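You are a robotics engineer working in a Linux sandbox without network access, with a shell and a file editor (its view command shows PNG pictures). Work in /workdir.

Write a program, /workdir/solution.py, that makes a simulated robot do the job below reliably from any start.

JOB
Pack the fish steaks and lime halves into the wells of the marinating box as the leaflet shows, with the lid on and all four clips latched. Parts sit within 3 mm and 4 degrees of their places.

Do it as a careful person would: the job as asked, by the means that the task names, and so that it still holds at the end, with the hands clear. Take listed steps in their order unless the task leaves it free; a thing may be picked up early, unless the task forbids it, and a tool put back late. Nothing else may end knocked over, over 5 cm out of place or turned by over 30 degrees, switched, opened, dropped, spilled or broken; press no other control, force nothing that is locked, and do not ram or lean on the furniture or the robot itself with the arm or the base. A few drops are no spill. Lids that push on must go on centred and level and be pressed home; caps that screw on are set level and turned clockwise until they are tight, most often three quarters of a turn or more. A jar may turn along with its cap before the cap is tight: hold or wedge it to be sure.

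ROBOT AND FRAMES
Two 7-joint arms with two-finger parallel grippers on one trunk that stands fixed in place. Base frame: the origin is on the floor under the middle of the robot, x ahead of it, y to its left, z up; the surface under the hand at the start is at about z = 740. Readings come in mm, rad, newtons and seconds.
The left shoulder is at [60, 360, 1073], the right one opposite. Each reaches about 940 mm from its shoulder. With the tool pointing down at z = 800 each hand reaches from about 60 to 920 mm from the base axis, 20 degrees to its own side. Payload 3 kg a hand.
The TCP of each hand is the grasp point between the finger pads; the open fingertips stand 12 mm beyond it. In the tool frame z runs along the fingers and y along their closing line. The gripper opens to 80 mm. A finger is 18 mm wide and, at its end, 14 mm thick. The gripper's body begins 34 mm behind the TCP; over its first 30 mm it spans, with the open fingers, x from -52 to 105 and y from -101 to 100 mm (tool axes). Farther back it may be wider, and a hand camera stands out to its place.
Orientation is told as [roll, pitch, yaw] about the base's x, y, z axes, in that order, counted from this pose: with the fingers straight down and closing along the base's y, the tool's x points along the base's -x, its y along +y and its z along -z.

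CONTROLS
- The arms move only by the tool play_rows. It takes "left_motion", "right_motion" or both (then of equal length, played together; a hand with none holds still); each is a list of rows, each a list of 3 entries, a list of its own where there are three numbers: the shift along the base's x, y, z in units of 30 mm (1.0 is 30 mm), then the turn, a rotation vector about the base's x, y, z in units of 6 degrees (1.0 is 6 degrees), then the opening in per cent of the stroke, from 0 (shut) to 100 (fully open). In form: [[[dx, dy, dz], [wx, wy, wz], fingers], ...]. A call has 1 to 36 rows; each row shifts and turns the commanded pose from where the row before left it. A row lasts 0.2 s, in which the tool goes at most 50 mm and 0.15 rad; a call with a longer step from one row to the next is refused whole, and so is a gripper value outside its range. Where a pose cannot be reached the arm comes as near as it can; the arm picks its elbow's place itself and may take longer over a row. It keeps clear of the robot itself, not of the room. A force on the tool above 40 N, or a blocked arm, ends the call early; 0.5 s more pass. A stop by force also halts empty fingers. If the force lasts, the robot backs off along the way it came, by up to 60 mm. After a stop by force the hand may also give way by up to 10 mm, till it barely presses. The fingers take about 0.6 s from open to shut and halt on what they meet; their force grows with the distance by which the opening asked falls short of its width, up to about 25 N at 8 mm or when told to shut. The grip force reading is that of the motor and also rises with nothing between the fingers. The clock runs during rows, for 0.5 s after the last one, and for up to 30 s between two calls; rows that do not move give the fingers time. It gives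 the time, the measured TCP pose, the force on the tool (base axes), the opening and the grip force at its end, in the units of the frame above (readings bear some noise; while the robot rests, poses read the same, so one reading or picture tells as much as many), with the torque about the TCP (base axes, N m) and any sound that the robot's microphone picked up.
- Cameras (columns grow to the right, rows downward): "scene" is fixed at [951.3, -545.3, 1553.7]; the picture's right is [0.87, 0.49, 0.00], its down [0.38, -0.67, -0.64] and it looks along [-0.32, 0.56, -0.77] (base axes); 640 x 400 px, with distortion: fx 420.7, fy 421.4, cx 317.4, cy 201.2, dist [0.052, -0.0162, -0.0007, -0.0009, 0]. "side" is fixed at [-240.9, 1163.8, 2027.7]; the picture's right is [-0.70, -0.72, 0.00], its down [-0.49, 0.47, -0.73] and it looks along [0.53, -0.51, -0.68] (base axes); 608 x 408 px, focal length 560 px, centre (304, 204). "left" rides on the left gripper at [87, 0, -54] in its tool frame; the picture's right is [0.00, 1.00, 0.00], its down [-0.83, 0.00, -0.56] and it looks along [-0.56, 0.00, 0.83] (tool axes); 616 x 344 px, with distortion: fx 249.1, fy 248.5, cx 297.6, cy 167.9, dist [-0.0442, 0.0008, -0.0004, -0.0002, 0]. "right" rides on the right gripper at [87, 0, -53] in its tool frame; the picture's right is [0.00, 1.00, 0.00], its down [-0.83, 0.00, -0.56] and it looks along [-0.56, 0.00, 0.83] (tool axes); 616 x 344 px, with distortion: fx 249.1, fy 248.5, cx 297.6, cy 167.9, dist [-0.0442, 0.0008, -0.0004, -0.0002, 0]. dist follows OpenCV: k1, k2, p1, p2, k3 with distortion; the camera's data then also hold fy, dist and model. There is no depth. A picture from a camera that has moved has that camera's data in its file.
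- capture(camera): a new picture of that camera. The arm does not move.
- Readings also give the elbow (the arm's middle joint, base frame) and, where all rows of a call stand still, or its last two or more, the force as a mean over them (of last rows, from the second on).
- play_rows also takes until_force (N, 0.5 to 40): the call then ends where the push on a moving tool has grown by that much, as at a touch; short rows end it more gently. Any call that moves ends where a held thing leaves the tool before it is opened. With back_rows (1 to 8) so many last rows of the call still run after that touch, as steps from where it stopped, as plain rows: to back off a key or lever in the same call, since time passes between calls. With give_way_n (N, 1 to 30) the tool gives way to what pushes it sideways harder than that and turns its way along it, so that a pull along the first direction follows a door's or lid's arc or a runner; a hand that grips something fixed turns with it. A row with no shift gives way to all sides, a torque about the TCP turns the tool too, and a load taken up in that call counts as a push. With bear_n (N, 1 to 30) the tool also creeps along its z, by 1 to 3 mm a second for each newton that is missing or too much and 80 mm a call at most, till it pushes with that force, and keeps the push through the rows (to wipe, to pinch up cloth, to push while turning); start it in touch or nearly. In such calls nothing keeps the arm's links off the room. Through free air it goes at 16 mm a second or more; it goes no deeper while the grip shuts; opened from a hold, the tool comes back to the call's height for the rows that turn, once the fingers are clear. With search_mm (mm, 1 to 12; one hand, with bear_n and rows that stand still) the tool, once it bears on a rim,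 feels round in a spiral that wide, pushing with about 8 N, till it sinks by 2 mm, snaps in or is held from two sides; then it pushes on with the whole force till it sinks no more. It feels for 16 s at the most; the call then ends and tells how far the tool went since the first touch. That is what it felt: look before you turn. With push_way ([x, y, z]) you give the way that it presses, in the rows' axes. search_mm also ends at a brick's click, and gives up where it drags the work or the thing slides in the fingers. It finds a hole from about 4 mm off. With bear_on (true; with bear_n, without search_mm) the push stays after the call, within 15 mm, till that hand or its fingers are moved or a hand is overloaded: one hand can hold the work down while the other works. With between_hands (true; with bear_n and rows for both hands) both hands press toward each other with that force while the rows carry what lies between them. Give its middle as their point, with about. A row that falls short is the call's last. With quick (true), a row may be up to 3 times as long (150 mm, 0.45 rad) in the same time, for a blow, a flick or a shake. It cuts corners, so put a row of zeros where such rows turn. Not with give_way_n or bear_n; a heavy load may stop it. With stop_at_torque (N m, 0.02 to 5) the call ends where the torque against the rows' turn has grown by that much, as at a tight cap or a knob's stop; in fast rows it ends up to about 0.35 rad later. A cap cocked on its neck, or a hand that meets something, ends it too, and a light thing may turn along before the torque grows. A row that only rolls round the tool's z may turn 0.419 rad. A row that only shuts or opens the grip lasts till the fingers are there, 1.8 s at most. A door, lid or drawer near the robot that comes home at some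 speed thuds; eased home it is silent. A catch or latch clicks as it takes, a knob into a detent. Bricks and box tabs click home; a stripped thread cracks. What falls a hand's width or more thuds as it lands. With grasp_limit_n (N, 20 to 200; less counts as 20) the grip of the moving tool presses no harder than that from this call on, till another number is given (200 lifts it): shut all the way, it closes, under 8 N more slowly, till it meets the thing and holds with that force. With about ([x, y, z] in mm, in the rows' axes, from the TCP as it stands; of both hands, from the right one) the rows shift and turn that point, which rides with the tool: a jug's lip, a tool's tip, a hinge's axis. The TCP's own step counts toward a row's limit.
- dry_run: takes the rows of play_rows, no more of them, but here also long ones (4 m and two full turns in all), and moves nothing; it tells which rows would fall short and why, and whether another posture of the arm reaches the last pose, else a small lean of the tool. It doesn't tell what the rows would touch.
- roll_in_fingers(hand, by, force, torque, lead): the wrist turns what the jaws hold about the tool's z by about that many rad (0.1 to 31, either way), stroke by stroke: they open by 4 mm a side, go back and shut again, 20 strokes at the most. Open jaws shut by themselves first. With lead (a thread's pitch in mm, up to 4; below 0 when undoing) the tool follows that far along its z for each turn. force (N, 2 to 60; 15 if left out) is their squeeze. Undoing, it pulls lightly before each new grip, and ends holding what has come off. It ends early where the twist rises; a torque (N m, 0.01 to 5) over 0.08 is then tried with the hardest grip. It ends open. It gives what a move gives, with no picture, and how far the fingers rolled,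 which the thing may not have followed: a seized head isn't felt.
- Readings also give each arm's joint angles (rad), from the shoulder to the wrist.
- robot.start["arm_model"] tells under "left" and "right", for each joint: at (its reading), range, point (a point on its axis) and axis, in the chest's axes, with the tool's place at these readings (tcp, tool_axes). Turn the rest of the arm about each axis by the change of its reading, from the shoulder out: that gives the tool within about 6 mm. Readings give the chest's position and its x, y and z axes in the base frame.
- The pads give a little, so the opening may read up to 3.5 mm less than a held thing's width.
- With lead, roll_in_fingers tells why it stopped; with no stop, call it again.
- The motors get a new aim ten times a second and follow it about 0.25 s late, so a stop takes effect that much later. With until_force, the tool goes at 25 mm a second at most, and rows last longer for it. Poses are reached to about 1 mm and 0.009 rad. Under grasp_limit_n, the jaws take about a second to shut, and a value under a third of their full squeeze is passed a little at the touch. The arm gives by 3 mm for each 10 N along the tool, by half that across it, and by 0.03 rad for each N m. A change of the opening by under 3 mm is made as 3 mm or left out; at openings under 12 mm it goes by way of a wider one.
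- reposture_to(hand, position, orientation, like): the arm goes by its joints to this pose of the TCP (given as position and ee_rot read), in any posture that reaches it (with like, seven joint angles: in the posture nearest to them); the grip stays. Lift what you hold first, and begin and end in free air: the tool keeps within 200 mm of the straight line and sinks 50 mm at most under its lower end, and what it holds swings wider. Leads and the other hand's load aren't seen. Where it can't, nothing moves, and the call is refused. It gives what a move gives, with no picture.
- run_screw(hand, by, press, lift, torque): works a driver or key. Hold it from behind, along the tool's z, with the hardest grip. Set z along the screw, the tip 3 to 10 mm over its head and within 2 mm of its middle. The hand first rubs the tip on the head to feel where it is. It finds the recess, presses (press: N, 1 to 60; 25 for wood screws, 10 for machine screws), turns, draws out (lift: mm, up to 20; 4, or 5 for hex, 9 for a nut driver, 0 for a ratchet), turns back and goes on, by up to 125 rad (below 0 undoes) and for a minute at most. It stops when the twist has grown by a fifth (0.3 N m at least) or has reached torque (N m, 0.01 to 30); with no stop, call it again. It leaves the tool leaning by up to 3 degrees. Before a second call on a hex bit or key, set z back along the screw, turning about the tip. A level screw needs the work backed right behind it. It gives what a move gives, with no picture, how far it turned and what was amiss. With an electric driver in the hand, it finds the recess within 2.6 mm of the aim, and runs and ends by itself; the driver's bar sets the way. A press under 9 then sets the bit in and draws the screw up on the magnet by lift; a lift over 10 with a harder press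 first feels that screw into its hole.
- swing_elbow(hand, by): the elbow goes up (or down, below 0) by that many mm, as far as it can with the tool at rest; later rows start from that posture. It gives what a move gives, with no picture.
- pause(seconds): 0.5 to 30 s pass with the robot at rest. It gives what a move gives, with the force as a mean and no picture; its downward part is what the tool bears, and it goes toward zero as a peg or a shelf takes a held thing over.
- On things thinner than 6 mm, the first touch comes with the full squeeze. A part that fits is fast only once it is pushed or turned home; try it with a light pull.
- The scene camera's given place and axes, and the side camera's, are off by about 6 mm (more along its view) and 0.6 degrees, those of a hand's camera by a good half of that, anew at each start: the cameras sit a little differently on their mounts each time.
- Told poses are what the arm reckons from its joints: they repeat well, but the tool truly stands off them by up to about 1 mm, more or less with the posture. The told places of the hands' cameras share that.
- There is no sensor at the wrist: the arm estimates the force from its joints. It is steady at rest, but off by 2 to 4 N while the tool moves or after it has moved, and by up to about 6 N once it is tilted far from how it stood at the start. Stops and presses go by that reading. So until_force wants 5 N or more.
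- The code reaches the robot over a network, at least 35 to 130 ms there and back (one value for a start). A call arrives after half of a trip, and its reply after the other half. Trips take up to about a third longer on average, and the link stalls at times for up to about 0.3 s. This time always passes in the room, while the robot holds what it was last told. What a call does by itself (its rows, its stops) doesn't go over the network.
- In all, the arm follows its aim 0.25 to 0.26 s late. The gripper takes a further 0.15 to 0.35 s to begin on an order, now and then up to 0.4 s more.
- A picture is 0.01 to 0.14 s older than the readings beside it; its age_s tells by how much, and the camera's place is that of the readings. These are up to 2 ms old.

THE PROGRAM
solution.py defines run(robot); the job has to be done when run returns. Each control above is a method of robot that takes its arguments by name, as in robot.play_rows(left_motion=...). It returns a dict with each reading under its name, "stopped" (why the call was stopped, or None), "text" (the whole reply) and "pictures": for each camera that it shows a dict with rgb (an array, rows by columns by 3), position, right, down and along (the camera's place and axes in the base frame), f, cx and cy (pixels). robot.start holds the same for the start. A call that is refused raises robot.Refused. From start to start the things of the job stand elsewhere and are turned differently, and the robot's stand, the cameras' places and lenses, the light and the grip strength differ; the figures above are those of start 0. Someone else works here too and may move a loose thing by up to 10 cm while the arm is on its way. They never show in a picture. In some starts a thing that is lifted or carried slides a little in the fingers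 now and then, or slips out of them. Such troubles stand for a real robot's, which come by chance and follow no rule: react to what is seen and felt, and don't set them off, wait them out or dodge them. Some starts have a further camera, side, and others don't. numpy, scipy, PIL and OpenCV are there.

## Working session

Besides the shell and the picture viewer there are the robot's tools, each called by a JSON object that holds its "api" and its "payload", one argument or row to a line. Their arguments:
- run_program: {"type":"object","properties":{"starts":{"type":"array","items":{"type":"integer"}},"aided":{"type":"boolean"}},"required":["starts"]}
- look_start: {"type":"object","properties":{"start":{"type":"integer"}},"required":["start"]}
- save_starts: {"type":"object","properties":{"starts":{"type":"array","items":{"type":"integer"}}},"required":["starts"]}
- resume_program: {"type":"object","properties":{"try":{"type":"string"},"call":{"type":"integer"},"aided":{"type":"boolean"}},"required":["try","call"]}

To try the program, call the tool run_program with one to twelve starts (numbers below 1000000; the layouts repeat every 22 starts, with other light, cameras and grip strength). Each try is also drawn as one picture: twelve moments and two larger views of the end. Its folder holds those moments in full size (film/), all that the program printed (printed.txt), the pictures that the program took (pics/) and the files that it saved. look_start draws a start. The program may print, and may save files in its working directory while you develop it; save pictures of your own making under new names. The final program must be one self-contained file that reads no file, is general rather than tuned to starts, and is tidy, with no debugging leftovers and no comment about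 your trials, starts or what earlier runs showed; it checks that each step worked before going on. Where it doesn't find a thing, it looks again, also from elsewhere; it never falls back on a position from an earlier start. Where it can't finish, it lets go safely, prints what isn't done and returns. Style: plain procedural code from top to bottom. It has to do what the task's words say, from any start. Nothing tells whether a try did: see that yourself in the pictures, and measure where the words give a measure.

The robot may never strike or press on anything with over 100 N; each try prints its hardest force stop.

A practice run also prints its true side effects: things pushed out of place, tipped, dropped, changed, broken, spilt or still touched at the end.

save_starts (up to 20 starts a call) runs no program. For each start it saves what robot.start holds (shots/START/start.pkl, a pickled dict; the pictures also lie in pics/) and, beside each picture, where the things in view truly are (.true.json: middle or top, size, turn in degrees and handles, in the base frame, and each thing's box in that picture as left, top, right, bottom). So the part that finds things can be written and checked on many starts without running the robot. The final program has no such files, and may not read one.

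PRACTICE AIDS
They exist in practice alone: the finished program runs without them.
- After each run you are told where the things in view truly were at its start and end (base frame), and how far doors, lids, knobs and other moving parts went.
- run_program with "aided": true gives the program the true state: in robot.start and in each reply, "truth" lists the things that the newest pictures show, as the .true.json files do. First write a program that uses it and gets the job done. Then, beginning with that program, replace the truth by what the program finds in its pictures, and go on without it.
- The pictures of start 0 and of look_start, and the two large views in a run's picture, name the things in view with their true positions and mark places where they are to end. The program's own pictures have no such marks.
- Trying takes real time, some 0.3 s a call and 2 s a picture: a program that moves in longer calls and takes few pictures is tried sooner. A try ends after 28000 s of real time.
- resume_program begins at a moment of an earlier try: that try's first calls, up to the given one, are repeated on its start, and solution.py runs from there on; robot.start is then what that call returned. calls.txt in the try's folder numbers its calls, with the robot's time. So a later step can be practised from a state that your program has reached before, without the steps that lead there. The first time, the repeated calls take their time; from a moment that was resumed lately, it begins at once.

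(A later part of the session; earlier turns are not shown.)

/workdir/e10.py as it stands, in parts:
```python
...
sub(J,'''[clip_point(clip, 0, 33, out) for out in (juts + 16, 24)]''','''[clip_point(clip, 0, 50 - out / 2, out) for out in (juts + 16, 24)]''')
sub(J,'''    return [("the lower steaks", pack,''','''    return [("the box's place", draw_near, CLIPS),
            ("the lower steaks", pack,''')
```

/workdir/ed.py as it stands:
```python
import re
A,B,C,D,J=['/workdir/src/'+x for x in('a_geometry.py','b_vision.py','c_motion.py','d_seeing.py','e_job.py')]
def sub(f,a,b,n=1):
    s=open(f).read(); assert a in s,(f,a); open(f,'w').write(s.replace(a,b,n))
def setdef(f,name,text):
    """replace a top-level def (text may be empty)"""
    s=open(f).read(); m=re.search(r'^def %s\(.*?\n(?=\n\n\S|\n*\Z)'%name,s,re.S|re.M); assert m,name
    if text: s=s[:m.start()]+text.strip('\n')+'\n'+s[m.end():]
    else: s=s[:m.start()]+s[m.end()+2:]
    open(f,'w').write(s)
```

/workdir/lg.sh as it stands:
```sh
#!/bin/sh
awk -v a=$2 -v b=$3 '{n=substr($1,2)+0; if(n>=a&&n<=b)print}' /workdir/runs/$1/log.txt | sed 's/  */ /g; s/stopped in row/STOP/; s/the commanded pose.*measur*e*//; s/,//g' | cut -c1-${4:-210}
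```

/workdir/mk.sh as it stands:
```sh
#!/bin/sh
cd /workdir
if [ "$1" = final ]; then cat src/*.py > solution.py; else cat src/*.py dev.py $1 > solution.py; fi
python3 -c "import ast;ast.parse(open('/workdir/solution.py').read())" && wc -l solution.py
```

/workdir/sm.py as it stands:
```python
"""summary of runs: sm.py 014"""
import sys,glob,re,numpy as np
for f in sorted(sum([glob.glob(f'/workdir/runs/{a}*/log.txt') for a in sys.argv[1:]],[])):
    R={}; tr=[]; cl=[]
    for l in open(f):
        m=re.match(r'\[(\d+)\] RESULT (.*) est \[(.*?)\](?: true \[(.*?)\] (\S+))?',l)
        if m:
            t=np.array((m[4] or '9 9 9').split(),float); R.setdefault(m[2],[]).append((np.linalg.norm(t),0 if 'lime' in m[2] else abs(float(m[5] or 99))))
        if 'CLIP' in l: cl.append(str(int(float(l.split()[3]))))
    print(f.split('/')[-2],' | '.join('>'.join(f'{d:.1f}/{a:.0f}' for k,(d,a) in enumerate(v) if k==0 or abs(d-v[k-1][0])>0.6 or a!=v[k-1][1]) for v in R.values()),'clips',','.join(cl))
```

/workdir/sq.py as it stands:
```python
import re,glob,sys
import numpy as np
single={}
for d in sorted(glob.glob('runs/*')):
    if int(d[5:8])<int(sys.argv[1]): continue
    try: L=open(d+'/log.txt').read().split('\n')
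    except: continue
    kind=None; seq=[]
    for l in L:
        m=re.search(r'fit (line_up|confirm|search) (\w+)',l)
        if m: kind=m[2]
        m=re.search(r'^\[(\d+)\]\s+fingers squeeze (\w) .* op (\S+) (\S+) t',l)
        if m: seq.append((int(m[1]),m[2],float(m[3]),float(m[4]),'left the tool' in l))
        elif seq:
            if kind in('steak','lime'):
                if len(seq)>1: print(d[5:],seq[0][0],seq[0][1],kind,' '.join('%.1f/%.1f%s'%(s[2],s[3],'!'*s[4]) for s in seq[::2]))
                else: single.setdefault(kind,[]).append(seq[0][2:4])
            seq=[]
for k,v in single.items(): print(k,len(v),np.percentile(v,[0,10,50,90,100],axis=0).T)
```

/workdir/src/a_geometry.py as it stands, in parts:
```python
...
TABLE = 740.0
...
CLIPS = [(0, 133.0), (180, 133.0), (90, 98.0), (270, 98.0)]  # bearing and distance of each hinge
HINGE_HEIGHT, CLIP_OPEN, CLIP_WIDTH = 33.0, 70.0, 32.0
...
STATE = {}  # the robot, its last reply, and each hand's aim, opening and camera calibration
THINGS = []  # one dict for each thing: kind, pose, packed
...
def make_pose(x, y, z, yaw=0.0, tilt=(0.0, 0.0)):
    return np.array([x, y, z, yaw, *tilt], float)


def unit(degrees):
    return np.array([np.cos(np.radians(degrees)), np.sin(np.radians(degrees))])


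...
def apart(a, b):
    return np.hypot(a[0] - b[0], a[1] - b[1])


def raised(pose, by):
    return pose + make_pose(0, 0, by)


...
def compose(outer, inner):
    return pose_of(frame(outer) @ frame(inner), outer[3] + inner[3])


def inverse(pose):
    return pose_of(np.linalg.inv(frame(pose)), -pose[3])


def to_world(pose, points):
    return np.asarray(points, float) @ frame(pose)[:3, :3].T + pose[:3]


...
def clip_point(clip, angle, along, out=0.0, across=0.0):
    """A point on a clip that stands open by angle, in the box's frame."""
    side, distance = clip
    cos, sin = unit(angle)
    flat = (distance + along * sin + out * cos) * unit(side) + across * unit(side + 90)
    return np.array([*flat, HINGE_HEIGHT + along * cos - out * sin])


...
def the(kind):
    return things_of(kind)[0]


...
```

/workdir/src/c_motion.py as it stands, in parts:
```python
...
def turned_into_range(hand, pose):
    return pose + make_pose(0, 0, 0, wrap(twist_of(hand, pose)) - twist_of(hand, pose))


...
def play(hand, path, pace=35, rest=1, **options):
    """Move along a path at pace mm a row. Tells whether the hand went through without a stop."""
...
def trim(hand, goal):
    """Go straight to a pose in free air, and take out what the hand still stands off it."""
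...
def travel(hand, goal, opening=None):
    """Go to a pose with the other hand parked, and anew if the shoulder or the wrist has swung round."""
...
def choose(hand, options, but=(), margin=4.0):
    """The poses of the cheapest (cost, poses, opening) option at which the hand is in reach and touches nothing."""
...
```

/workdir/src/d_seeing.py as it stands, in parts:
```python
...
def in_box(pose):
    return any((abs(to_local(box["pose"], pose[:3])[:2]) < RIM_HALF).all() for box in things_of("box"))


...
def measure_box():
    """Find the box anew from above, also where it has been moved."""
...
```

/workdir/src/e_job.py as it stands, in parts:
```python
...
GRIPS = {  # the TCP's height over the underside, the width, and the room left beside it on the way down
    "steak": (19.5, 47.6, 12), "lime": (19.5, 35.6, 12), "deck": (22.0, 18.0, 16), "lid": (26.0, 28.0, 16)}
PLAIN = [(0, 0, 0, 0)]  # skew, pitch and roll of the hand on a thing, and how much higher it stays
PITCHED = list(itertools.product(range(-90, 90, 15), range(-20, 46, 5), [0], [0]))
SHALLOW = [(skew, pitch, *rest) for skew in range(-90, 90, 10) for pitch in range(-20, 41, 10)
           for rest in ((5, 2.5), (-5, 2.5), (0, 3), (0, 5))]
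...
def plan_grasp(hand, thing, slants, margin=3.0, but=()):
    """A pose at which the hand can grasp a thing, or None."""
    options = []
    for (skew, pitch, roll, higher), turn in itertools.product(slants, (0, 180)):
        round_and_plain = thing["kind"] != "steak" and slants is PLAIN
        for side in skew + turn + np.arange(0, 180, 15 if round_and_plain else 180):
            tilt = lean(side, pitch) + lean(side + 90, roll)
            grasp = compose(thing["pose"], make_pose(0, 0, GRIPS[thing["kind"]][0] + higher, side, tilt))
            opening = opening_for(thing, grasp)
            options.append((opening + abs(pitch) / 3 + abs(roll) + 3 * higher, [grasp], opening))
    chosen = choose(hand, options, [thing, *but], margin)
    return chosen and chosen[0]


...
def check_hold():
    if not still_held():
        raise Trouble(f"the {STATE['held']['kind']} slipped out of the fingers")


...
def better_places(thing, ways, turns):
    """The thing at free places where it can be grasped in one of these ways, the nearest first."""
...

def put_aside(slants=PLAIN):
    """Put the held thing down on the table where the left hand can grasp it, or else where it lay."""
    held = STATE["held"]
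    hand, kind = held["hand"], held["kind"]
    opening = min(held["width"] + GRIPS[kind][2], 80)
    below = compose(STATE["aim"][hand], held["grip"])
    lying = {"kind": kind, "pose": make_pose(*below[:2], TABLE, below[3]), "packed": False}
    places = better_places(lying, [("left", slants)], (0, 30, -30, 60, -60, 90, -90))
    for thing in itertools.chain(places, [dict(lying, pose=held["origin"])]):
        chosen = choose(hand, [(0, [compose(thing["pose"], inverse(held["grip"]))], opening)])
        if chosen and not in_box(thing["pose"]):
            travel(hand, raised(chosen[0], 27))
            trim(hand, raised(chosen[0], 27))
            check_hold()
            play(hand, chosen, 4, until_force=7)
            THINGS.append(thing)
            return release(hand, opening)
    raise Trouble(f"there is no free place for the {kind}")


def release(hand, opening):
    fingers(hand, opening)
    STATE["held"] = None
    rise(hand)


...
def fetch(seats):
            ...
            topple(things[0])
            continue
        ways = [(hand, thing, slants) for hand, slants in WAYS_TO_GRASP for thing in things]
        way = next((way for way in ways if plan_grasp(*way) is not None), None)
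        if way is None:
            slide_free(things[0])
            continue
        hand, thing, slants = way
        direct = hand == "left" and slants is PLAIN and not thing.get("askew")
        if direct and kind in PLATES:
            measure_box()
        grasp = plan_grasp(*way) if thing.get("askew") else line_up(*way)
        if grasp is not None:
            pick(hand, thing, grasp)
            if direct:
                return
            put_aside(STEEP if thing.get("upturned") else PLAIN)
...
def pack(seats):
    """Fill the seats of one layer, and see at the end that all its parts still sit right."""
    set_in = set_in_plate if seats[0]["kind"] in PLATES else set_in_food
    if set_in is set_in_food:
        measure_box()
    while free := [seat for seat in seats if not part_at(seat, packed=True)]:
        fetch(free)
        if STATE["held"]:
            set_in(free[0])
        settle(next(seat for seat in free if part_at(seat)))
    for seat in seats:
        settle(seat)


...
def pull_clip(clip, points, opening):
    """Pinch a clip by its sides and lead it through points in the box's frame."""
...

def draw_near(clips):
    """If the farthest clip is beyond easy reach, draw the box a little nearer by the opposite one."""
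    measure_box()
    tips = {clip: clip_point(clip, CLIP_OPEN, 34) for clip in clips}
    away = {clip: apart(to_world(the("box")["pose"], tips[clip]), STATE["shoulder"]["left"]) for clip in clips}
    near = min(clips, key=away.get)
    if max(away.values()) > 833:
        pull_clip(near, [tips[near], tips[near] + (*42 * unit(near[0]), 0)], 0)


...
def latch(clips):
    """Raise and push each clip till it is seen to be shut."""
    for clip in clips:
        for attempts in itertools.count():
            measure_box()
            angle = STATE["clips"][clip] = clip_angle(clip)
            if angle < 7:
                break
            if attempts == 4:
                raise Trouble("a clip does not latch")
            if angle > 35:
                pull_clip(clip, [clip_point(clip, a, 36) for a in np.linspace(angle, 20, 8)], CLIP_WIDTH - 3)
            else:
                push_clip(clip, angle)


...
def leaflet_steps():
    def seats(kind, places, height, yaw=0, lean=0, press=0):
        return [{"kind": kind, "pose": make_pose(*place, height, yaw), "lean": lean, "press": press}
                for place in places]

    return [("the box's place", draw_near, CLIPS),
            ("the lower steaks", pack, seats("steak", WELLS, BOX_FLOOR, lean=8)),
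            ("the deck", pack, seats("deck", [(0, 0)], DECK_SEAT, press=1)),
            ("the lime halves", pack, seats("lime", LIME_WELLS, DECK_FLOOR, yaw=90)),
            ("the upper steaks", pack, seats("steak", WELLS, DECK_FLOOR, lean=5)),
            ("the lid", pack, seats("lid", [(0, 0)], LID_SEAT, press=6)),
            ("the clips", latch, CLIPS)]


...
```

```bash
cd /workdir && cat > e11.py <<'EOF'
exec(open('ed.py').read())
setdef(J,'put_aside','''
def put_aside(slants=PLAIN):
    """Put the held thing down on the table where the left hand can grasp it, or else where it lay."""
    held = STATE["held"]
    hand, kind, hold = held["hand"], held["kind"], inverse(held["grip"])
    opening = min(held["width"] + GRIPS[kind][2], 80)
    below = compose(STATE["aim"][hand], held["grip"])
    lying = {"kind": kind, "pose": make_pose(*below[:2], TABLE, below[3]), "packed": False}
    places = (there for there in better_places(lying, [("left", slants)], (0, 30, -30, 60, -60, 90, -90))
              if not in_box(there["pose"]) and choose(hand, [(0, [compose(there["pose"], hold)], opening)]))
    thing = next(places, dict(lying, pose=held["origin"]))
    goal = turned_into_range(hand, compose(thing["pose"], hold))
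    travel(hand, raised(goal, 27))
    trim(hand, raised(goal, 27))
    check_hold()
    play(hand, [goal], 4, until_force=7)
    THINGS.append(thing)
    release(hand, opening)
''')
sub(J,'''direct = hand == "left" and slants is PLAIN and not''','''direct = hand == "left" and (slants is PLAIN or kind == "lid") and not''')
EOF
python3 e11.py; python3 chk.py; ./mk.sh; ./lg.sh 029_start23 150 160 170 | sed 's/move //'
```

```text
unused set()
unused local fit {'unknown'}
1608 solution.py
[150] fly l 3 [584.4 623.0 785.3] [ 0.4 0. -62.5] F [1.7 0.5 1.1] op 33.9 0.0 t 284.6 
[151] trim l 2 [584.1 621.7 785.8] [ -0.1 0.1 -63. ] F [2.1 0.3 1.3] op 33.9 0.1 t 285.6 
[152] trim l 2 [584.0 622.6 785.6] [ -0.2 -0.4 -62.5] F [1.2 0.2 0.9] op 33.9 0.1 t 286.5 
[153] pick fetch l 7 [583.9 622.9 762.1] [ -0.1 0.1 -62.5] F [0.1 -1.0 -0.4] op 33.9 0.1 t 288.5 
[154] fingers squeeze l 5 [583.9 622.8 762.2] [ -0.1 0.1 -62.5] F [0.2 -1.4 -0.5] op 17.3 37.6 t 290.5 inhand [ 1.2 0.6 -7.2] yaw -30 tilt 0.0
[155] pick l 7 [584.2 623.3 844.0] [ -0.1 0.2 -62.5] F [1.1 -0.1 -2.9] op 17.3 38.4 t 292.4 inhand [ 0.7 0.6 -7. ] yaw -30 tilt 0.0
[156] fly l 19 [741.2 276.4 843.7] [ 0.1 0.2 -103.4] F [2.0 -0.3 -2.9] op 17.3 37.4 t 296.8 inhand [ 1.2 1.1 -13.7] yaw -33 tilt 0.0
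[157] fit check_grip deck [736. 280. 820.9 43. -0.4 -0. ] 0.18 0.50 ERR [-6. 5.1 5.9] -1.0 tilt 0.0
[157] PRINT Trouble with the deck: the deck sits askew in the fingers
[158] rise l 2 [741.3 276.4 843.7] [ 0.1 0.2 -103.4] F [2.0 -0.3 -2.9] op 17.3 37.8 t 297.9 inhand [ 1.2 1. -13.7] yaw -33 tilt 0.0
[159] fly l 16 [580.7 480.6 788.6] [ -0.1 0.3 -103.1] F [0.5 -0.1 -3.7] op 17.3 37.9 t 321.1 inhand [ 0.6 0.5 -13.6] yaw -33 tilt 0.0
[160] trim l 2 [580.9 480.6 790.1] [ -0.1 0.3 -103.1] F [0.3 -0.2 -3.7] op 17.3 38.2 t 322.0 inhand [ 0.6 0.3 -14.1] yaw -33 tilt 0.0
```

{"api": "run_program", "payload": {
  "starts": [31,35,32],
  "aided": true
}}

```text
start 31: the program ran to its end; ended at 642 s after 270 calls; force stops 2, the hardest at 50 N; side effects: none; picture: runs/035_start31/film.png
truly, at the start (base frame, mm): steel marinating box middle [742.0, 191.0, 773.0], turned -168.0 degrees; white upper deck middle [604.0, 485.0, 755.0], turned -173.0 degrees; clear box lid middle [859.0, 515.0, 756.0], turned -95.0 degrees; turmeric rubbed fish steak middle [711.0, -2.0, 749.0], turned 128.0 degrees; turmeric rubbed fish steak middle [517.0, -189.0, 751.0], turned -70.0 degrees; turmeric rubbed fish steak middle [686.0, -311.0, 750.0], turned -154.0 degrees; turmeric rubbed fish steak middle [607.0, -82.0, 751.0], turned -151.0 degrees; turmeric rubbed fish steak middle [783.0, -184.0, 751.0], turned 61.0 degrees; turmeric rubbed fish steak middle [578.0, -304.0, 750.0], turned -22.0 degrees; turmeric rubbed fish steak middle [888.0, -167.0, 749.0], turned 166.0 degrees; turmeric rubbed fish steak middle [791.0, -298.0, 751.0], turned 163.0 degrees; lime half middle [528.0, 137.0, 754.0], turned -100.0 degrees; lime half middle [516.0, 70.0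, 754.0], turned -100.0 degrees; right box clip middle [588.0, 159.0, 781.0], turned to 70.0 degrees (shut 0.0, open 70.0); small steel dish middle [522.0, 104.0, 744.0], turned -100.0 degrees; front box clip middle [717.0, 310.0, 781.0], turned to 70.0 degrees (shut 0.0, open 70.0)
truly, at the end (base frame, mm): steel marinating box middle [703.0, 184.0, 773.0], turned -168.0 degrees; white upper deck middle [703.0, 185.0, 787.0], turned -168.0 degrees; clear box lid middle [859.0, 515.0, 756.0], turned -95.0 degrees; turmeric rubbed fish steak middle [622.0, 212.0, 755.0], turned 11.0 degrees; turmeric rubbed fish steak middle [784.0, 158.0, 755.0], turned 12.0 degrees; turmeric rubbed fish steak middle [686.0, -311.0, 750.0], turned -154.0 degrees; turmeric rubbed fish steak middle [767.0, 242.0, 755.0], turned 12.0 degrees; turmeric rubbed fish steak middle [783.0, -184.0, 751.0], turned 61.0 degrees; turmeric rubbed fish steak middle [888.0, -167.0, 749.0], turned 166.0 degrees; turmeric rubbed fish steak middle [791.0, -298.0, 751.0], turned 163.0 degrees; lime half middle [528.0, 137.0, 754.0], turned -100.0 degrees; lime half middle [692.0, 240.0, 786.0], turned -59.0 degrees
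truly, parts that move: right box clip turns from 0 (shut) to 70 (open) degrees: 70 at the start, 69.7 to 70 on the way, 70 at the end; front box clip turns from 0 (shut) to 70 (open) degrees: 70 at the start, 70 to 70 on the way, 70 at the end; back box clip turns from 0 (shut) to 70 (open) degrees: 70 at the start, 70 to 70 on the way, 70 at the end; left box clip turns from 0 (shut) to 70 (open) degrees: 70 at the start, 70 to 70 on the way, 70 at the end
[242] Trouble with the lime halves: the lime lies out of reach
[247] Trouble with the lime halves: stopped in row 18 (left hand): the force on the tool passed its limit at 50
[253] Trouble with the lime halves: the lime lies out of reach
[258] Trouble with the lime halves: stopped in row 15 (left hand): the force on the tool passed its limit at 40
[264] Trouble with the lime halves: the lime lies out of reach
[268] Giving up: too many troubles with the lime halves. Not done: the lime halves, the upper steaks, the lid,

start 35: the program ran to its end; ended at 1027 s after 555 calls; force stops 0; side effects: none; picture: runs/035_start35/film.png
truly, at the start (base frame, mm): steel marinating box middle [630.0, 151.0, 773.0], turned -114.0 degrees; white upper deck middle [530.0, 506.0, 755.0], turned -88.0 degrees; clear box lid middle [850.0, 503.0, 756.0], turned 78.0 degrees; turmeric rubbed fish steak middle [396.0, -108.0, 751.0], turned 126.0 degrees; turmeric rubbed fish steak middle [504.0, -308.0, 750.0], turned 113.0 degrees; turmeric rubbed fish steak middle [505.0, -77.0, 751.0], turned 46.0 degrees; turmeric rubbed fish steak middle [398.0, -357.0, 749.0], turned 92.0 degrees; turmeric rubbed fish steak middle [798.0, -308.0, 749.0], turned 40.0 degrees; turmeric rubbed fish steak middle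 [600.0, -231.0, 751.0], turned -95.0 degrees; turmeric rubbed fish steak middle [667.0, -81.0, 751.0], turned 63.0 degrees; turmeric rubbed fish steak middle [595.0, -337.0, 749.0], turned 64.0 degrees; lime half middle [424.0, 101.0, 754.0], turned -95.0 degrees; lime half middle [418.0, 34.0, 754.0], turned -95.0 degrees; front box clip middle [518.0, 201.0, 781.0], turned to 70.0 degrees (shut 0.0, open 70.0); left box clip middle [693.0, 295.0, 781.0], turned to 70.0 degrees (shut 0.0, open 70.0); right box clip middle [566.0, 8.0, 781.0], turned to 70.0 degrees (shut 0.0, open 70.0)
truly, at the end (base frame, mm): steel marinating box middle [630.0, 151.0, 773.0], turned -114.0 degrees; white upper deck middle [631.0, 151.0, 787.0], turned -114.0 degrees; clear box lid middle [630.0, 151.0, 816.0], turned 66.0 degrees; turmeric rubbed fish steak middle [621.0, 235.0, 755.0], turned -114.0 degrees; turmeric rubbed fish steak middle [699.0, 201.0, 785.0], turned -114.0 degrees; turmeric rubbed fish steak middle [700.0, 201.0, 755.0], turned -114.0 degrees; turmeric rubbed fish steak middle [639.0, 67.0, 755.0], turned 66.0 degrees; turmeric rubbed fish steak middle [641.0, 68.0, 785.0], turned 66.0 degrees; turmeric rubbed fish steak middle [622.0, 235.0, 785.0], turned 66.0 degrees; turmeric rubbed fish steak middle [562.0, 101.0, 755.0], turned 66.0 degrees; turmeric rubbed fish steak middle [562.0, 102.0, 785.0], turned 66.0 degrees; lime half middle [581.0, 174.0, 786.0], turned -163.0 degrees; lime half middle [680.0, 128.0, 786.0], turned -14.0 degrees
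truly, parts that move: front box clip turns from 0 (shut) to 70 (open) degrees: 70 at the start, 0.1 to 70 on the way, 0.1 at the end; left box clip turns from 0 (shut) to 70 (open) degrees: 70 at the start, -0 to 70 on the way, 0 at the end; right box clip turns from 0 (shut) to 70 (open) degrees: 70 at the start, 0 to 70 on the way, 0 at the end; back box clip turns from 0 (shut) to 70 (open) degrees: 70 at the start, 0.1 to 70 on the way, 0.1 at the end
[553] Done: the clips

start 32: the program ran to its end; ended at 1148 s after 594 calls; force stops 0; side effects: none; picture: runs/035_start32/film.png
truly, at the start (base frame, mm): steel marinating box middle [695.0, 225.0, 773.0], turned -107.0 degrees; white upper deck middle [564.0, 573.0, 755.0], turned -98.0 degrees; clear box lid middle [823.0, 601.0, 756.0], turned -92.0 degrees; turmeric rubbed fish steak middle [521.0, -207.0, 751.0], turned 115.0 degrees; turmeric rubbed fish steak middle [435.0, -247.0, 750.0], turned 82.0 degrees; turmeric rubbed fish steak middle [666.0, -287.0, 749.0], turned 136.0 degrees; turmeric rubbed fish steak middle [628.0, -106.0, 751.0], turned -125.0 degrees; turmeric rubbed fish steak middle [795.0, -38.0, 750.0], turned -106.0 degrees; turmeric rubbed fish steak middle [903.0, -131.0, 749.0], turned -87.0 degrees; turmeric rubbed fish steak middle [716.0, -14.0, 751.0], turned 82.0 degrees; turmeric rubbed fish steak middle [511.0, -99.0, 751.0], turned -90.0 degrees; lime half middle [510.0, 132.0, 754.0], turned -92.0 degrees; lime half middle [507.0, 64.0, 754.0], turned -92.0 degrees; front box clip middle [578.0, 261.0, 781.0], turned to 70.0 degrees (shut 0.0, open 70.0); small steel dish middle [509.0, 98.0, 744.0], turned -92.0 degrees; right box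 clip middle [649.0, 75.0, 781.0], turned to 70.0 degrees (shut 0.0, open 70.0)
truly, at the end (base frame, mm): steel marinating box middle [693.0, 225.0, 773.0], turned -107.0 degrees; white upper deck middle [694.0, 226.0, 787.0], turned -107.0 degrees; clear box lid middle [694.0, 226.0, 816.0], turned -107.0 degrees; turmeric rubbed fish steak middle [755.0, 282.0, 755.0], turned -107.0 degrees; turmeric rubbed fish steak middle [713.0, 143.0, 755.0], turned 73.0 degrees; turmeric rubbed fish steak middle [756.0, 284.0, 785.0], turned -107.0 degrees; turmeric rubbed fish steak middle [632.0, 167.0, 755.0], turned -106.0 degrees; turmeric rubbed fish steak middle [633.0, 169.0, 785.0], turned -106.0 degrees; turmeric rubbed fish steak middle [714.0, 145.0, 785.0], turned -106.0 degrees; turmeric rubbed fish steak middle [674.0, 309.0, 785.0], turned -107.0 degrees; turmeric rubbed fish steak middle [674.0, 309.0, 755.0], turned 74.0 degrees; lime half middle [642.0, 242.0, 786.0], turned 102.0 degrees; lime half middle [746.0, 212.0, 786.0], turned -3.0 degrees; left box clip middle [732.0, 353.0, 798.0], turned to 0.0 degrees (shut 0.0, open 70.0)
truly, parts that move: front box clip turns from 0 (shut) to 70 (open) degrees: 70 at the start, 0 to 70 on the way, 0 at the end; right box clip turns from 0 (shut) to 70 (open) degrees: 70 at the start, 0 to 70 on the way, 0 at the end; left box clip turns from 0 (shut) to 70 (open) degrees: 70 at the start, 0 to 70 on the way, 0 at the end; back box clip turns from 0 (shut) to 70 (open) degrees: 70 at the start, 0.1 to 70 on the way, 0.1 at the end
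[354] Trouble with the upper steaks: the steak slipped out of the fingers
[592] Done: the clips
```

```bash
cd /workdir && ./lg.sh 035_start31 240 259 170 | sed 's/move //'; ./lg.sh 035_start32 338 354 170 | sed 's/move //' | cut -c1-170; python3 sq.py 35; python3 sm.py 035
```

```text
[240] fit check_box deck [702.7 186.1 772. 11.7 0. 0. ] 0.80 0.79 ERR [-0.3 1.1 0. ] -0.3 tilt 0.0
[240] spot lime 0.95@[691 239 0]
[240] fit inspect lime [691.4 240.1 776. 180. 0. 0. ] 0.97 1.00 ERR [-0.6 0.1 0. ] 0.0 tilt 0.0
[240] RESULT lime(05536) est [ 0.3 0.1 -0. 78.5 0. 0. ] true [0.2 2.1 0. ] -71.0 tilt 0.0 True
[241] fly l 11 [540.0 81.0 853.4] [ -0.3 25.1 -78.7] F [-0.1 1.2 -1.3] op 80.0 0.0 t 465.4 
[242] spot lime 0.89@[525 136 0]
[242] fit confirm lime [528. 138. 744. 27.2 0. 0. ] 0.83 1.00 ERR [-0. 1. 0.] -0.0 tilt 0.0
[242] PRINT Trouble with the lime halves: the lime lies out of reach
[243] fly l 11 [713.4 130.2 933.9] [ -0.3 25.1 -78.7] F [-0.2 0.0 0.3] op 80.0 0.1 t 497.4 
[244] spot box 0.59@[702 185 12]
[244] fit check_box deck [703.4 186. 772. 11.8 0. 0. ] 0.90 1.00 ERR [0.4 1. 0. ] -0.2 tilt 0.0
[245] fly l 11 [539.0 82.4 852.9] [ -0.3 25.1 -78.7] F [-1.7 0.1 0.3] op 80.0 0.1 t 501.0 
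[246] spot lime 0.89@[525 135 0]
[246] fit confirm lime [527.8 137.7 744. 27.2 0. 0. ] 0.85 1.00 ERR [-0.2 0.7 0. ] -0.0 tilt 0.0
[247] fly l 19 [528.7 137.5 801.9] [ -0.5 35.9 -164.9] F [-1.2 -1.7 3.9] op 48.1 0.0 t 506.2 STOP 18 (left hand): the force on the tool passed its limit at 50 N (the
[247] PRINT Trouble with the lime halves: the left hand was stopped on its way: STOP 18 (left hand): the force on the tool passed its limit at 50 N (the readings are from
[248] fingers release l 5 [528.5 137.4 801.8] [ -0.5 35.9 -164.9] F [0.7 -1.2 -0.6] op 55.0 0.2 t 509.2 
[249] rise l 4 [529.2 137.4 843.5] [ 0.1 35.9 -164.6] F [1.8 -1.1 -1.0] op 55.0 0.0 t 510.5 
[250] fly l 15 [688.7 130.9 933.1] [ 0.4 24.6 -104.9] F [-1.4 0.0 -1.1] op 80.0 0.0 t 514.5 
[251] spot box 0.65@[702 185 12]
[251] fit check_box deck [703.2 185.9 772. 11.8 0. 0. ] 0.91 0.96 ERR [0.2 0.9 0. ] -0.2 tilt 0.0
[252] fly l 11 [514.3 83.0 852.0] [ 0.3 24.6 -104.7] F [1.2 0.8 -0.6] op 80.0 0.0 t 519.1 
[253] spot lime 0.86@[525 135 0]
[253] fit confirm lime [ 528. 137.9 744. -152.8 0. 0. ] 0.84 1.00 ERR [0. 0.9 0. ] -0.0 tilt 0.0
[253] PRINT Trouble with the lime halves: the lime lies out of reach
[254] fly l 11 [688.9 131.3 933.4] [ 0.3 24.6 -104.7] F [-0.7 0.2 -1.4] op 80.0 0.0 t 551.9 
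[255] spot box 0.68@[702 185 12]
[255] fit check_box deck [703.3 185.9 772. 11.8 0. 0. ] 0.91 0.97 ERR [0.3 0.9 0. ] -0.2 tilt 0.0
[256] fly l 11 [514.2 83.5 852.1] [ 0.3 24.6 -104.7] F [0.0 -0.6 -1.4] op 80.0 0.0 t 555.7 
[257] spot lime 0.87@[526 135 0] 0.30@[636 65 0]
[257] fit confirm lime [ 527.8 137.7 744. -152.8 0. 0. ] 0.86 1.00 ERR [-0.2 0.7 0. ] -0.0 tilt 0.0
[258] fly l 16 [528.5 137.9 802.5] [ 0.1 34.7 -164.8] F [-0.6 -1.6 -0.5] op 48.1 0.0 t 559.9 STOP 15 (left hand): the force on the tool passed its limit at 40 N (the
[258] PRINT Trouble with the lime halves: the left hand was stopped on its way: STOP 15 (left hand): the force on the tool passed its limit at 40 N (the readings are from
[259] fingers release l 5 [528.7 137.8 802.7] [ 0.2 34.8 -164.8] F [0.6 -1.5 -0.9] op 55.0 0.1 t 561.6 
[338] trim l 2 [791.6 -33.8 782.9] [ -0.2 -20.1 -45.2] F [0.9 1.0 1.0] op 80.0 0.1 t 648.8 
[339] trim l 2 [792.7 -33.7 784.0] [ 0.1 -19.7 -45.9] F [0.3 1.1 0.7] op 80.0 0.1 t 649.8 
[340] pick fetch l 8 [795.9 -37.3 759.9] [ -0.2 -20.1 -45.2] F [0.2 -0.2 1.0] op 80.0 0.1 t 652.0 
[341] fingers squeeze l 5 [796.0 -37.4 760.1] [ -0.1 -20.1 -45.3] F [0.3 0.0 1.4] op 64.4 1.6 t 653.8 inhand [-7.1 -0.4 -8.2] yaw -55 tilt 3.0
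[342] fingers squeeze l 5 [796.0 -37.3 760.1] [ -0.1 -20.1 -45.3] F [0.2 0.5 1.0] op 73.4 0.1 t 655.7 inhand [-7. -0.5 -8.2] yaw -55 tilt 3.0
[343] fingers squeeze l 5 [796.0 -37.3 760.1] [ -0.1 -20.1 -45.3] F [0.1 0.6 1.0] op 61.5 0.1 t 657.7 inhand [-11. 0.9 -6.7] yaw -48 tilt 3.0
[344] fingers squeeze l 5 [796.0 -37.4 760.1] [ -0.1 -20.1 -45.3] F [-0.2 0.6 1.2] op 70.5 0.0 t 659.5 inhand [-11. 1. -6.7] yaw -48 tilt 3.0
[345] fingers squeeze l 5 [796.0 -37.3 760.1] [ -0.1 -20.1 -45.3] F [0.1 0.7 0.9] op 59.4 0.1 t 665.9 inhand [-11. 0.9 -6.7] yaw -47 tilt 3.0
[346] fingers squeeze l 5 [796.0 -37.3 760.1] [ -0.1 -20.1 -45.3] F [0.0 0.8 0.9] op 68.4 0.1 t 667.9 inhand [-11. 0.9 -6.7] yaw -47 tilt 3.0
[347] fingers squeeze l 5 [796.0 -37.4 760.2] [ -0.1 -20.1 -45.3] F [0.0 0.4 1.0] op 56.5 1.1 t 669.9 inhand [-13.1 1.7 -6.1] yaw -43 tilt 3.0
[348] fingers squeeze l 5 [796.0 -37.4 760.2] [ -0.1 -20.1 -45.3] F [-0.3 0.3 1.0] op 65.5 0.1 t 671.9 inhand [-13.1 1.7 -6.1] yaw -43 tilt 3.0
[349] fingers squeeze l 5 [795.0 -37.7 759.0] [ -0.1 -20.2 -45.3] F [1.2 0.8 0.0] op 44.4 0.1 t 673.4 STOP 5 (left hand): the held thing left the tool; the commanded pose
[350] fingers squeeze l 5 [795.1 -37.7 759.2] [ -0.1 -20.2 -45.3] F [1.7 1.5 1.4] op 62.9 0.1 t 675.0 inhand [-52.8 1.5 9.6] yaw 51 tilt 4.0
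[351] fingers squeeze l 5 [795.1 -37.7 759.2] [ -0.1 -20.2 -45.3] F [1.7 1.5 1.5] op 51.9 0.1 t 676.8 inhand [-52.8 1.5 9.6] yaw 51 tilt 4.0
[352] fingers squeeze l 5 [795.1 -37.7 759.2] [ -0.1 -20.2 -45.3] F [1.6 1.4 1.4] op 60.9 0.2 t 678.5 inhand [-52.8 1.5 9.6] yaw 51 tilt 4.0
[353] fingers squeeze l 5 [795.1 -37.7 759.2] [ -0.1 -20.2 -45.3] F [1.6 1.5 1.5] op 49.0 0.0 t 680.5 inhand [-52.8 1.5 9.6] yaw 51 tilt 4.0
[354] fingers squeeze l 5 [795.1 -37.7 759.2] [ -0.1 -20.2 -45.3] F [1.7 1.6 1.5] op 58.0 0.1 t 682.3 inhand [-52.8 1.5 9.6] yaw 51 tilt 4.0
[354] PRINT Trouble with the upper steaks: the steak slipped out of the fingers
035_start32 341 l steak 64.4/1.6 61.5/0.1 59.4/0.1 56.5/1.1 44.4/0.1! 51.9/0.1 49.0/0.0
035_start32 375 l steak 51.9/5.0 51.0/8.6
steak 31 [[45.1 45.1 45.1 45.5 69.9]
 [ 8.5 10.3 11.4 12.3 14.1]]
lime 5 [[33.3  33.3  33.4  33.6  33.6 ]
 [11.3  11.54 11.9  14.5  14.9 ]]
035_start31 1.7/0 | 1.8/0 | 0.9/1 | 1.8/1>1.1/1 | 1.0/0 | 2.1/0 clips 
035_start32 1.7/0 | 1.3/1 | 1.0/1 | 2.4/0 | 1.4/0 | 1.4/0 | 0.9/0 | 0.5/0>1.4/0 | 0.7/0>1.0/1 | 2.0/0 | 1.9/1 | 1.4/1 clips 70,26,0,70,31,1,70,26,1,70,25,0
035_start35 0.9/0 | 0.8/0 | 0.6/0 | 0.5/1 | 0.0/0 | 0.4/0 | 0.9/0 | 0.4/0 | 1.1/0 | 1.1/1>0.2/0 | 0.4/1 | 1.4/0 clips 70,29,2,70,25,1,70,29,2,70,25,0
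```

```bash
cd /workdir && cat > e12.py <<'EOF'
exec(open('ed.py').read())
sub(J,'''PITCHED = list(itertools.product(range(-90, 90, 15), range(-20, 46, 5), [0], [0]))
SHALLOW = [(skew, pitch, *rest) for skew in range(-90, 90, 10) for pitch in range(-20, 41, 10)''',
'''SKEWS = (0, 12, -12, 24, -24, 36, -36, 75, -75, 90)  # at those in between, a steak squirts out
PITCHED = list(itertools.product(SKEWS, range(-20, 46, 5), [0], [0]))
SHALLOW = [(skew, pitch, *rest) for skew in SKEWS for pitch in range(-20, 41, 10)''')
sub(J,'''+ 3 * higher, [grasp], opening))''','''+ 3 * higher,
                            [raised(grasp, by) for by in (0, 15, 30)], opening))''')
sub(J,'''    return [("the box's place", draw_near, CLIPS),
            ("the lower steaks", pack,''','''    return [("the lower steaks", pack,''')
setdef(J,'draw_near','''
def draw_near(points, reach):
    """Measure the box and, if one of these points in it is beyond reach, draw it nearer by an open clip."""
    def away(point):
        return apart(to_world(the("box")["pose"], point), STATE["shoulder"]["left"])

    measure_box()
    clip = min(CLIPS, key=lambda clip: away(clip_point(clip, 0, -clip[1] + 1)))
    excess, tip = max(map(away, points)) - reach, clip_point(clip, CLIP_OPEN, 34)
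    if excess > 0 and STATE["clips"][clip] == CLIP_OPEN:
        pull_clip(clip, [tip, tip + (*min(1.4 * excess + 10, 44) * unit(clip[0]), 0)], 0)
        measure_box()
''')
sub(J,'''    if set_in is set_in_food:
        measure_box()
''','''    if set_in is set_in_food:
        draw_near([seat["pose"][:3] for seat in seats], 795)
''')
sub(J,'''    """Raise and push each clip till it is seen to be shut."""
''','''    """Raise and push each clip till it is seen to be shut."""
    draw_near([clip_point(clip, CLIP_OPEN, 34) for clip in clips], 833)
''')
EOF
python3 e12.py; python3 chk.py; python3 lay.py | sed 's/ l / /g; s/ [lr] / /g; s/ [lr] / /g'
```

```text
unused set()
unused local fit {'unknown'}
0 noleaf l r(12,-20,0) r(0,-15,-0) NONE lid[931 546 180]
1 noleaf l l(-12,-15,-0) r(-24,-15,0) l(-36,-20,-0)
2 r l(24,-5,-0) l(-24,0,0) l
3 noleaf r r(0,-20,0) l(75,20,-5) l
4 noleaf l r(-12,-20,-0) NONE steak[ 814   28 -175] l
5 noleaf r r(0,-15,-0) l(75,-10,-0)
6 noleaf l r(75,30,0) r(-75,45,-0) l(-12,25,0)
7 noleaf r r(75,-20,-0) r(-75,40,0) l(-36,45,0)
8 noleaf l r(75,35,0) l
9 noleaf l l(-12,5,0) r(0,25,0) l(-90,-10,-0)
10 noleaf r l(75,-20,-0) r(-75,35,-0) l(-90,-5,0)
11 noleaf r l
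12 noleaf l l(-12,0,0) l(-75,5,0) NONE steak[876 -17  34] l(36,40,0)
13 noleaf r l(90,-5,0)
14 noleaf r l(-36,5,0) r(-36,-20,-0) l(75,-15,-0)
15 noleaf r l
16 noleaf r l(36,5,-0) l(0,-5,0) r(0,-5,0) l(-75,-10,0)
17 noleaf r l(36,0,0) l(36,15,0) r(0,-10,0) l(-12,-15,-0)
18 noleaf l l(-12,15,0) l
19 noleaf r l(-90,30,-0) r(75,25,0) l(-12,-15,-0)
20 noleaf l l(0,5,0) l(24,0,0) l(90,30,-0)
21 noleaf r l(24,-20,0) NONE lid[903 637 -87]
```

```bash
cd /workdir && python3 - <<'EOF'
exec(open('ed.py').read())
sub(J,'away(clip_point(clip, 0, -clip[1] + 1))','away((*unit(clip[0]), 0))')
EOF
./mk.sh
```

```text
1613 solution.py
```

{"api": "run_program", "payload": {
  "starts": [31,26,34,36],
  "aided": true
}}

```text
start 31: the program ran to its end; ended at 1040 s after 563 calls; force stops 0; side effects: none; picture: runs/036_start31/film.png
truly, at the start (base frame, mm): steel marinating box middle [742.0, 191.0, 773.0], turned -168.0 degrees; white upper deck middle [604.0, 485.0, 755.0], turned -173.0 degrees; clear box lid middle [859.0, 515.0, 756.0], turned -95.0 degrees; turmeric rubbed fish steak middle [711.0, -2.0, 749.0], turned 128.0 degrees; turmeric rubbed fish steak middle [517.0, -189.0, 751.0], turned -70.0 degrees; turmeric rubbed fish steak middle [686.0, -311.0, 750.0], turned -154.0 degrees; turmeric rubbed fish steak middle [607.0, -82.0, 751.0], turned -151.0 degrees; turmeric rubbed fish steak middle [783.0, -184.0, 751.0], turned 61.0 degrees; turmeric rubbed fish steak middle [578.0, -304.0, 750.0], turned -22.0 degrees; turmeric rubbed fish steak middle [888.0, -167.0, 749.0], turned 166.0 degrees; turmeric rubbed fish steak middle [791.0, -298.0, 751.0], turned 163.0 degrees; lime half middle [528.0, 137.0, 754.0], turned -100.0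 degrees; lime half middle [516.0, 70.0, 754.0], turned -100.0 degrees; right box clip middle [588.0, 159.0, 781.0], turned to 70.0 degrees (shut 0.0, open 70.0); small steel dish middle [522.0, 104.0, 744.0], turned -100.0 degrees; front box clip middle [717.0, 310.0, 781.0], turned to 70.0 degrees (shut 0.0, open 70.0)
truly, at the end (base frame, mm): steel marinating box middle [704.0, 188.0, 773.0], turned -168.0 degrees; white upper deck middle [704.0, 188.0, 787.0], turned -168.0 degrees; clear box lid middle [704.0, 188.0, 816.0], turned -168.0 degrees; turmeric rubbed fish steak middle [624.0, 214.0, 785.0], turned 12.0 degrees; turmeric rubbed fish steak middle [786.0, 162.0, 755.0], turned 11.0 degrees; turmeric rubbed fish steak middle [766.0, 244.0, 785.0], turned 13.0 degrees; turmeric rubbed fish steak middle [769.0, 245.0, 755.0], turned 12.0 degrees; turmeric rubbed fish steak middle [641.0, 132.0, 755.0], turned 12.0 degrees; turmeric rubbed fish steak middle [642.0, 131.0, 785.0], turned -169.0 degrees; turmeric rubbed fish steak middle [785.0, 163.0, 785.0], turned -169.0 degrees; lime half middle [693.0, 242.0, 786.0], turned -58.0 degrees; lime half middle [715.0, 135.0, 786.0], turned -104.0 degrees
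truly, parts that move: right box clip turns from 0 (shut) to 70 (open) degrees: 70 at the start, 0 to 70 on the way, 0 at the end; front box clip turns from 0 (shut) to 70 (open) degrees: 70 at the start, 0.1 to 70 on the way, 0.1 at the end; back box clip turns from 0 (shut) to 70 (open) degrees: 70 at the start, 0.1 to 70 on the way, 0.1 at the end; left box clip turns from 0 (shut) to 70 (open) degrees: 70 at the start, 0 to 70 on the way, 0 at the end
[561] Done: the clips

start 26: the program ran to its end; ended at 1029 s after 566 calls; force stops 0; side effects: none; picture: runs/036_start26/film.png
truly, at the start (base frame, mm): steel marinating box middle [733.0, 225.0, 773.0], turned -77.0 degrees; white upper deck middle [532.0, 570.0, 755.0], turned 94.0 degrees; clear box lid middle [753.0, 531.0, 756.0], turned -93.0 degrees; turmeric rubbed fish steak middle [547.0, -119.0, 751.0], turned 117.0 degrees; turmeric rubbed fish steak middle [446.0, -272.0, 751.0], turned 54.0 degrees; turmeric rubbed fish steak middle [814.0, 28.0, 749.0], turned -175.0 degrees; turmeric rubbed fish steak middle [643.0, -327.0, 750.0], turned 52.0 degrees; turmeric rubbed fish steak middle [628.0, -92.0, 751.0], turned -99.0 degrees; turmeric rubbed fish steak middle [841.0, -111.0, 749.0], turned 79.0 degrees; turmeric rubbed fish steak middle [719.0, -133.0, 751.0], turned -81.0 degrees; turmeric rubbed fish steak middle [753.0, -232.0, 751.0], turned 161.0 degrees; lime half middle [474.0, 72.0, 754.0], turned -83.0 degrees; lime half middle [482.0, 5.0, 754.0], turned -83.0 degrees; front box clip middle [614.0, 198.0, 781.0], turned to 70.0 degrees (shut 0.0, open 70.0); left box clip middle [698.0, 378.0, 781.0], turned to 70.0 degrees (shut 0.0, open 70.0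); back box clip middle [852.0, 252.0, 781.0], turned to 70.0 degrees (shut 0.0, open 70.0)
truly, at the end (base frame, mm): steel marinating box middle [732.0, 225.0, 773.0], turned -78.0 degrees; white upper deck middle [732.0, 226.0, 787.0], turned 102.0 degrees; clear box lid middle [732.0, 225.0, 816.0], turned -78.0 degrees; turmeric rubbed fish steak middle [675.0, 287.0, 755.0], turned 102.0 degrees; turmeric rubbed fish steak middle [706.0, 144.0, 755.0], turned 102.0 degrees; turmeric rubbed fish steak middle [788.0, 163.0, 785.0], turned -78.0 degrees; turmeric rubbed fish steak middle [675.0, 287.0, 785.0], turned 102.0 degrees; turmeric rubbed fish steak middle [758.0, 304.0, 755.0], turned -78.0 degrees; turmeric rubbed fish steak middle [705.0, 145.0, 785.0], turned 102.0 degrees; turmeric rubbed fish steak middle [790.0, 162.0, 755.0], turned -78.0 degrees; turmeric rubbed fish steak middle [759.0, 305.0, 785.0], turned 102.0 degrees; lime half middle [678.0, 214.0, 786.0], turned 168.0 degrees; lime half middle [785.0, 238.0, 786.0], turned 34.0 degrees; left box clip middle [704.0, 356.0, 798.0], turned to 0.0 degrees (shut 0.0, open 70.0)
truly, parts that move: front box clip turns from 0 (shut) to 70 (open) degrees: 70 at the start, 0 to 70 on the way, 0 at the end; left box clip turns from 0 (shut) to 70 (open) degrees: 70 at the start, 0 to 70 on the way, 0 at the end; back box clip turns from 0 (shut) to 70 (open) degrees: 70 at the start, 0.1 to 70 on the way, 0.1 at the end; right box clip turns from 0 (shut) to 70 (open) degrees: 70 at the start, 0 to 70 on the way, 0 at the end
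[564] Done: the clips

start 34: the program ran to its end; ended at 990 s after 524 calls; force stops 0; side effects: none; picture: runs/036_start34/film.png
truly, at the start (base frame, mm): steel marinating box middle [630.0, 326.0, 773.0], turned -91.0 degrees; white upper deck middle [560.0, 639.0, 755.0], turned -84.0 degrees; clear box lid middle [848.0, 748.0, 756.0], turned -3.0 degrees; turmeric rubbed fish steak middle [693.0, -39.0, 751.0], turned 86.0 degrees; turmeric rubbed fish steak middle [464.0, -97.0, 751.0], turned 121.0 degrees; turmeric rubbed fish steak middle [630.0, 69.0, 751.0], turned 162.0 degrees; turmeric rubbed fish steak middle [564.0, -141.0, 750.0], turned 82.0 degrees; turmeric rubbed fish steak middle [876.0, -17.0, 749.0], turned 34.0 degrees; turmeric rubbed fish steak middle [579.0, -50.0, 751.0], turned 149.0 degrees; turmeric rubbed fish steak middle [785.0, 261.0, 749.0], turned 56.0 degrees; turmeric rubbed fish steak middle [740.0, 53.0, 751.0], turned -20.0 degrees; lime half middle [480.0, 239.0, 754.0], turned -90.0 degrees; lime half middle [480.0, 171.0, 754.0], turned -90.0 degrees; front box clip middle [508.0, 328.0, 781.0], turned to 70.0 degrees (shut 0.0, open 70.0); steel fish board middle [605.0, -12.0, 741.0], turned -93.0 degrees; right box clip middle [627.0, 169.0, 781.0], turned to 70.0 degrees (shut 0.0, open 70.0)
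truly, at the end (base frame, mm): steel marinating box middle [629.0, 326.0, 773.0], turned -92.0 degrees; white upper deck middle [630.0, 327.0, 787.0], turned -92.0 degrees; clear box lid middle [629.0, 326.0, 816.0], turned 88.0 degrees; turmeric rubbed fish steak middle [590.0, 401.0, 785.0], turned -92.0 degrees; turmeric rubbed fish steak middle [590.0, 401.0, 755.0], turned -91.0 degrees; turmeric rubbed fish steak middle [674.0, 399.0, 785.0], turned -92.0 degrees; turmeric rubbed fish steak middle [584.0, 255.0, 755.0], turned 87.0 degrees; turmeric rubbed fish steak middle [669.0, 254.0, 785.0], turned 90.0 degrees; turmeric rubbed fish steak middle [675.0, 399.0, 755.0], turned -92.0 degrees; turmeric rubbed fish steak middle [585.0, 257.0, 785.0], turned 88.0 degrees; turmeric rubbed fish steak middle [669.0, 251.0, 755.0], turned -92.0 degrees; lime half middle [574.0, 329.0, 786.0], turned -122.0 degrees; lime half middle [685.0, 326.0, 786.0], turned -2.0 degrees; left box clip middle [633.0, 460.0, 798.0], turned to 0.0 degrees (shut 0.0, open 70.0); front box clip middle [530.0, 329.0, 798.0], turned to 0.0 degrees (shut 0.0, open 70.0)
truly, parts that move: front box clip turns from 0 (shut) to 70 (open) degrees: 70 at the start, 0 to 70 on the way, 0 at the end; right box clip turns from 0 (shut) to 70 (open) degrees: 70 at the start, 0 to 70 on the way, 0 at the end; left box clip turns from 0 (shut) to 70 (open) degrees: 70 at the start, 0 to 70 on the way, 0 at the end; back box clip turns from 0 (shut) to 70 (open) degrees: 70 at the start, 0.1 to 70 on the way, 0.1 at the end
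[522] Done: the clips

start 36: the program ran to its end; ended at 1077 s after 572 calls; force stops 0; side effects: none; picture: runs/036_start36/film.png
truly, at the start (base frame, mm): steel marinating box middle [639.0, 269.0, 773.0], turned 93.0 degrees; white upper deck middle [551.0, 597.0, 755.0], turned -90.0 degrees; clear box lid middle [850.0, 618.0, 756.0], turned -51.0 degrees; turmeric rubbed fish steak middle [742.0, 56.0, 750.0], turned -158.0 degrees; turmeric rubbed fish steak middle [475.0, -42.0, 751.0], turned 122.0 degrees; turmeric rubbed fish steak middle [563.0, 4.0, 751.0], turned 81.0 degrees; turmeric rubbed fish steak middle [501.0, -267.0, 749.0], turned -179.0 degrees; turmeric rubbed fish steak middle [650.0, -18.0, 751.0], turned -81.0 degrees; turmeric rubbed fish steak middle [627.0, -209.0, 750.0], turned 53.0 degrees; turmeric rubbed fish steak middle [737.0, -146.0, 751.0], turned 10.0 degrees; turmeric rubbed fish steak middle [841.0, -77.0, 749.0], turned -80.0 degrees; lime half middle [477.0, 242.0, 754.0], turned -98.0 degrees; lime half middle [468.0, 174.0, 754.0], turned -98.0 degrees; steel fish board middle [610.0, -75.0, 741.0], turned -90.0 degrees; right box clip middle [629.0, 425.0, 781.0], turned to 70.0 degrees (shut 0.0, open 70.0); back box clip middle [517.0, 261.0, 781.0], turned to 70.0 degrees (shut 0.0, open 70.0)
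truly, at the end (base frame, mm): steel marinating box middle [638.0, 268.0, 773.0], turned 93.0 degrees; white upper deck middle [638.0, 269.0, 787.0], turned -87.0 degrees; clear box lid middle [638.0, 269.0, 816.0], turned -87.0 degrees; turmeric rubbed fish steak middle [600.0, 193.0, 785.0], turned -86.0 degrees; turmeric rubbed fish steak middle [592.0, 339.0, 755.0], turned -86.0 degrees; turmeric rubbed fish steak middle [677.0, 344.0, 755.0], turned -87.0 degrees; turmeric rubbed fish steak middle [687.0, 197.0, 755.0], turned 93.0 degrees; turmeric rubbed fish steak middle [600.0, 193.0, 755.0], turned -87.0 degrees; turmeric rubbed fish steak middle [590.0, 340.0, 785.0], turned -86.0 degrees; turmeric rubbed fish steak middle [676.0, 344.0, 785.0], turned -86.0 degrees; turmeric rubbed fish steak middle [685.0, 198.0, 785.0], turned -86.0 degrees; lime half middle [582.0, 265.0, 786.0], turned 84.0 degrees; lime half middle [692.0, 273.0, 786.0], turned 40.0 degrees; right box clip middle [631.0, 402.0, 798.0], turned to 0.0 degrees (shut 0.0, open 70.0)
truly, parts that move: right box clip turns from 0 (shut) to 70 (open) degrees: 70 at the start, 0 to 70 on the way, 0 at the end; back box clip turns from 0 (shut) to 70 (open) degrees: 70 at the start, 0 to 70 on the way, 0 at the end; left box clip turns from 0 (shut) to 70 (open) degrees: 70 at the start, 0 to 70 on the way, 0 at the end; front box clip turns from 0 (shut) to 70 (open) degrees: 70 at the start, 0.1 to 70 on the way, 0.1 at the end
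[570] Done: the clips
```

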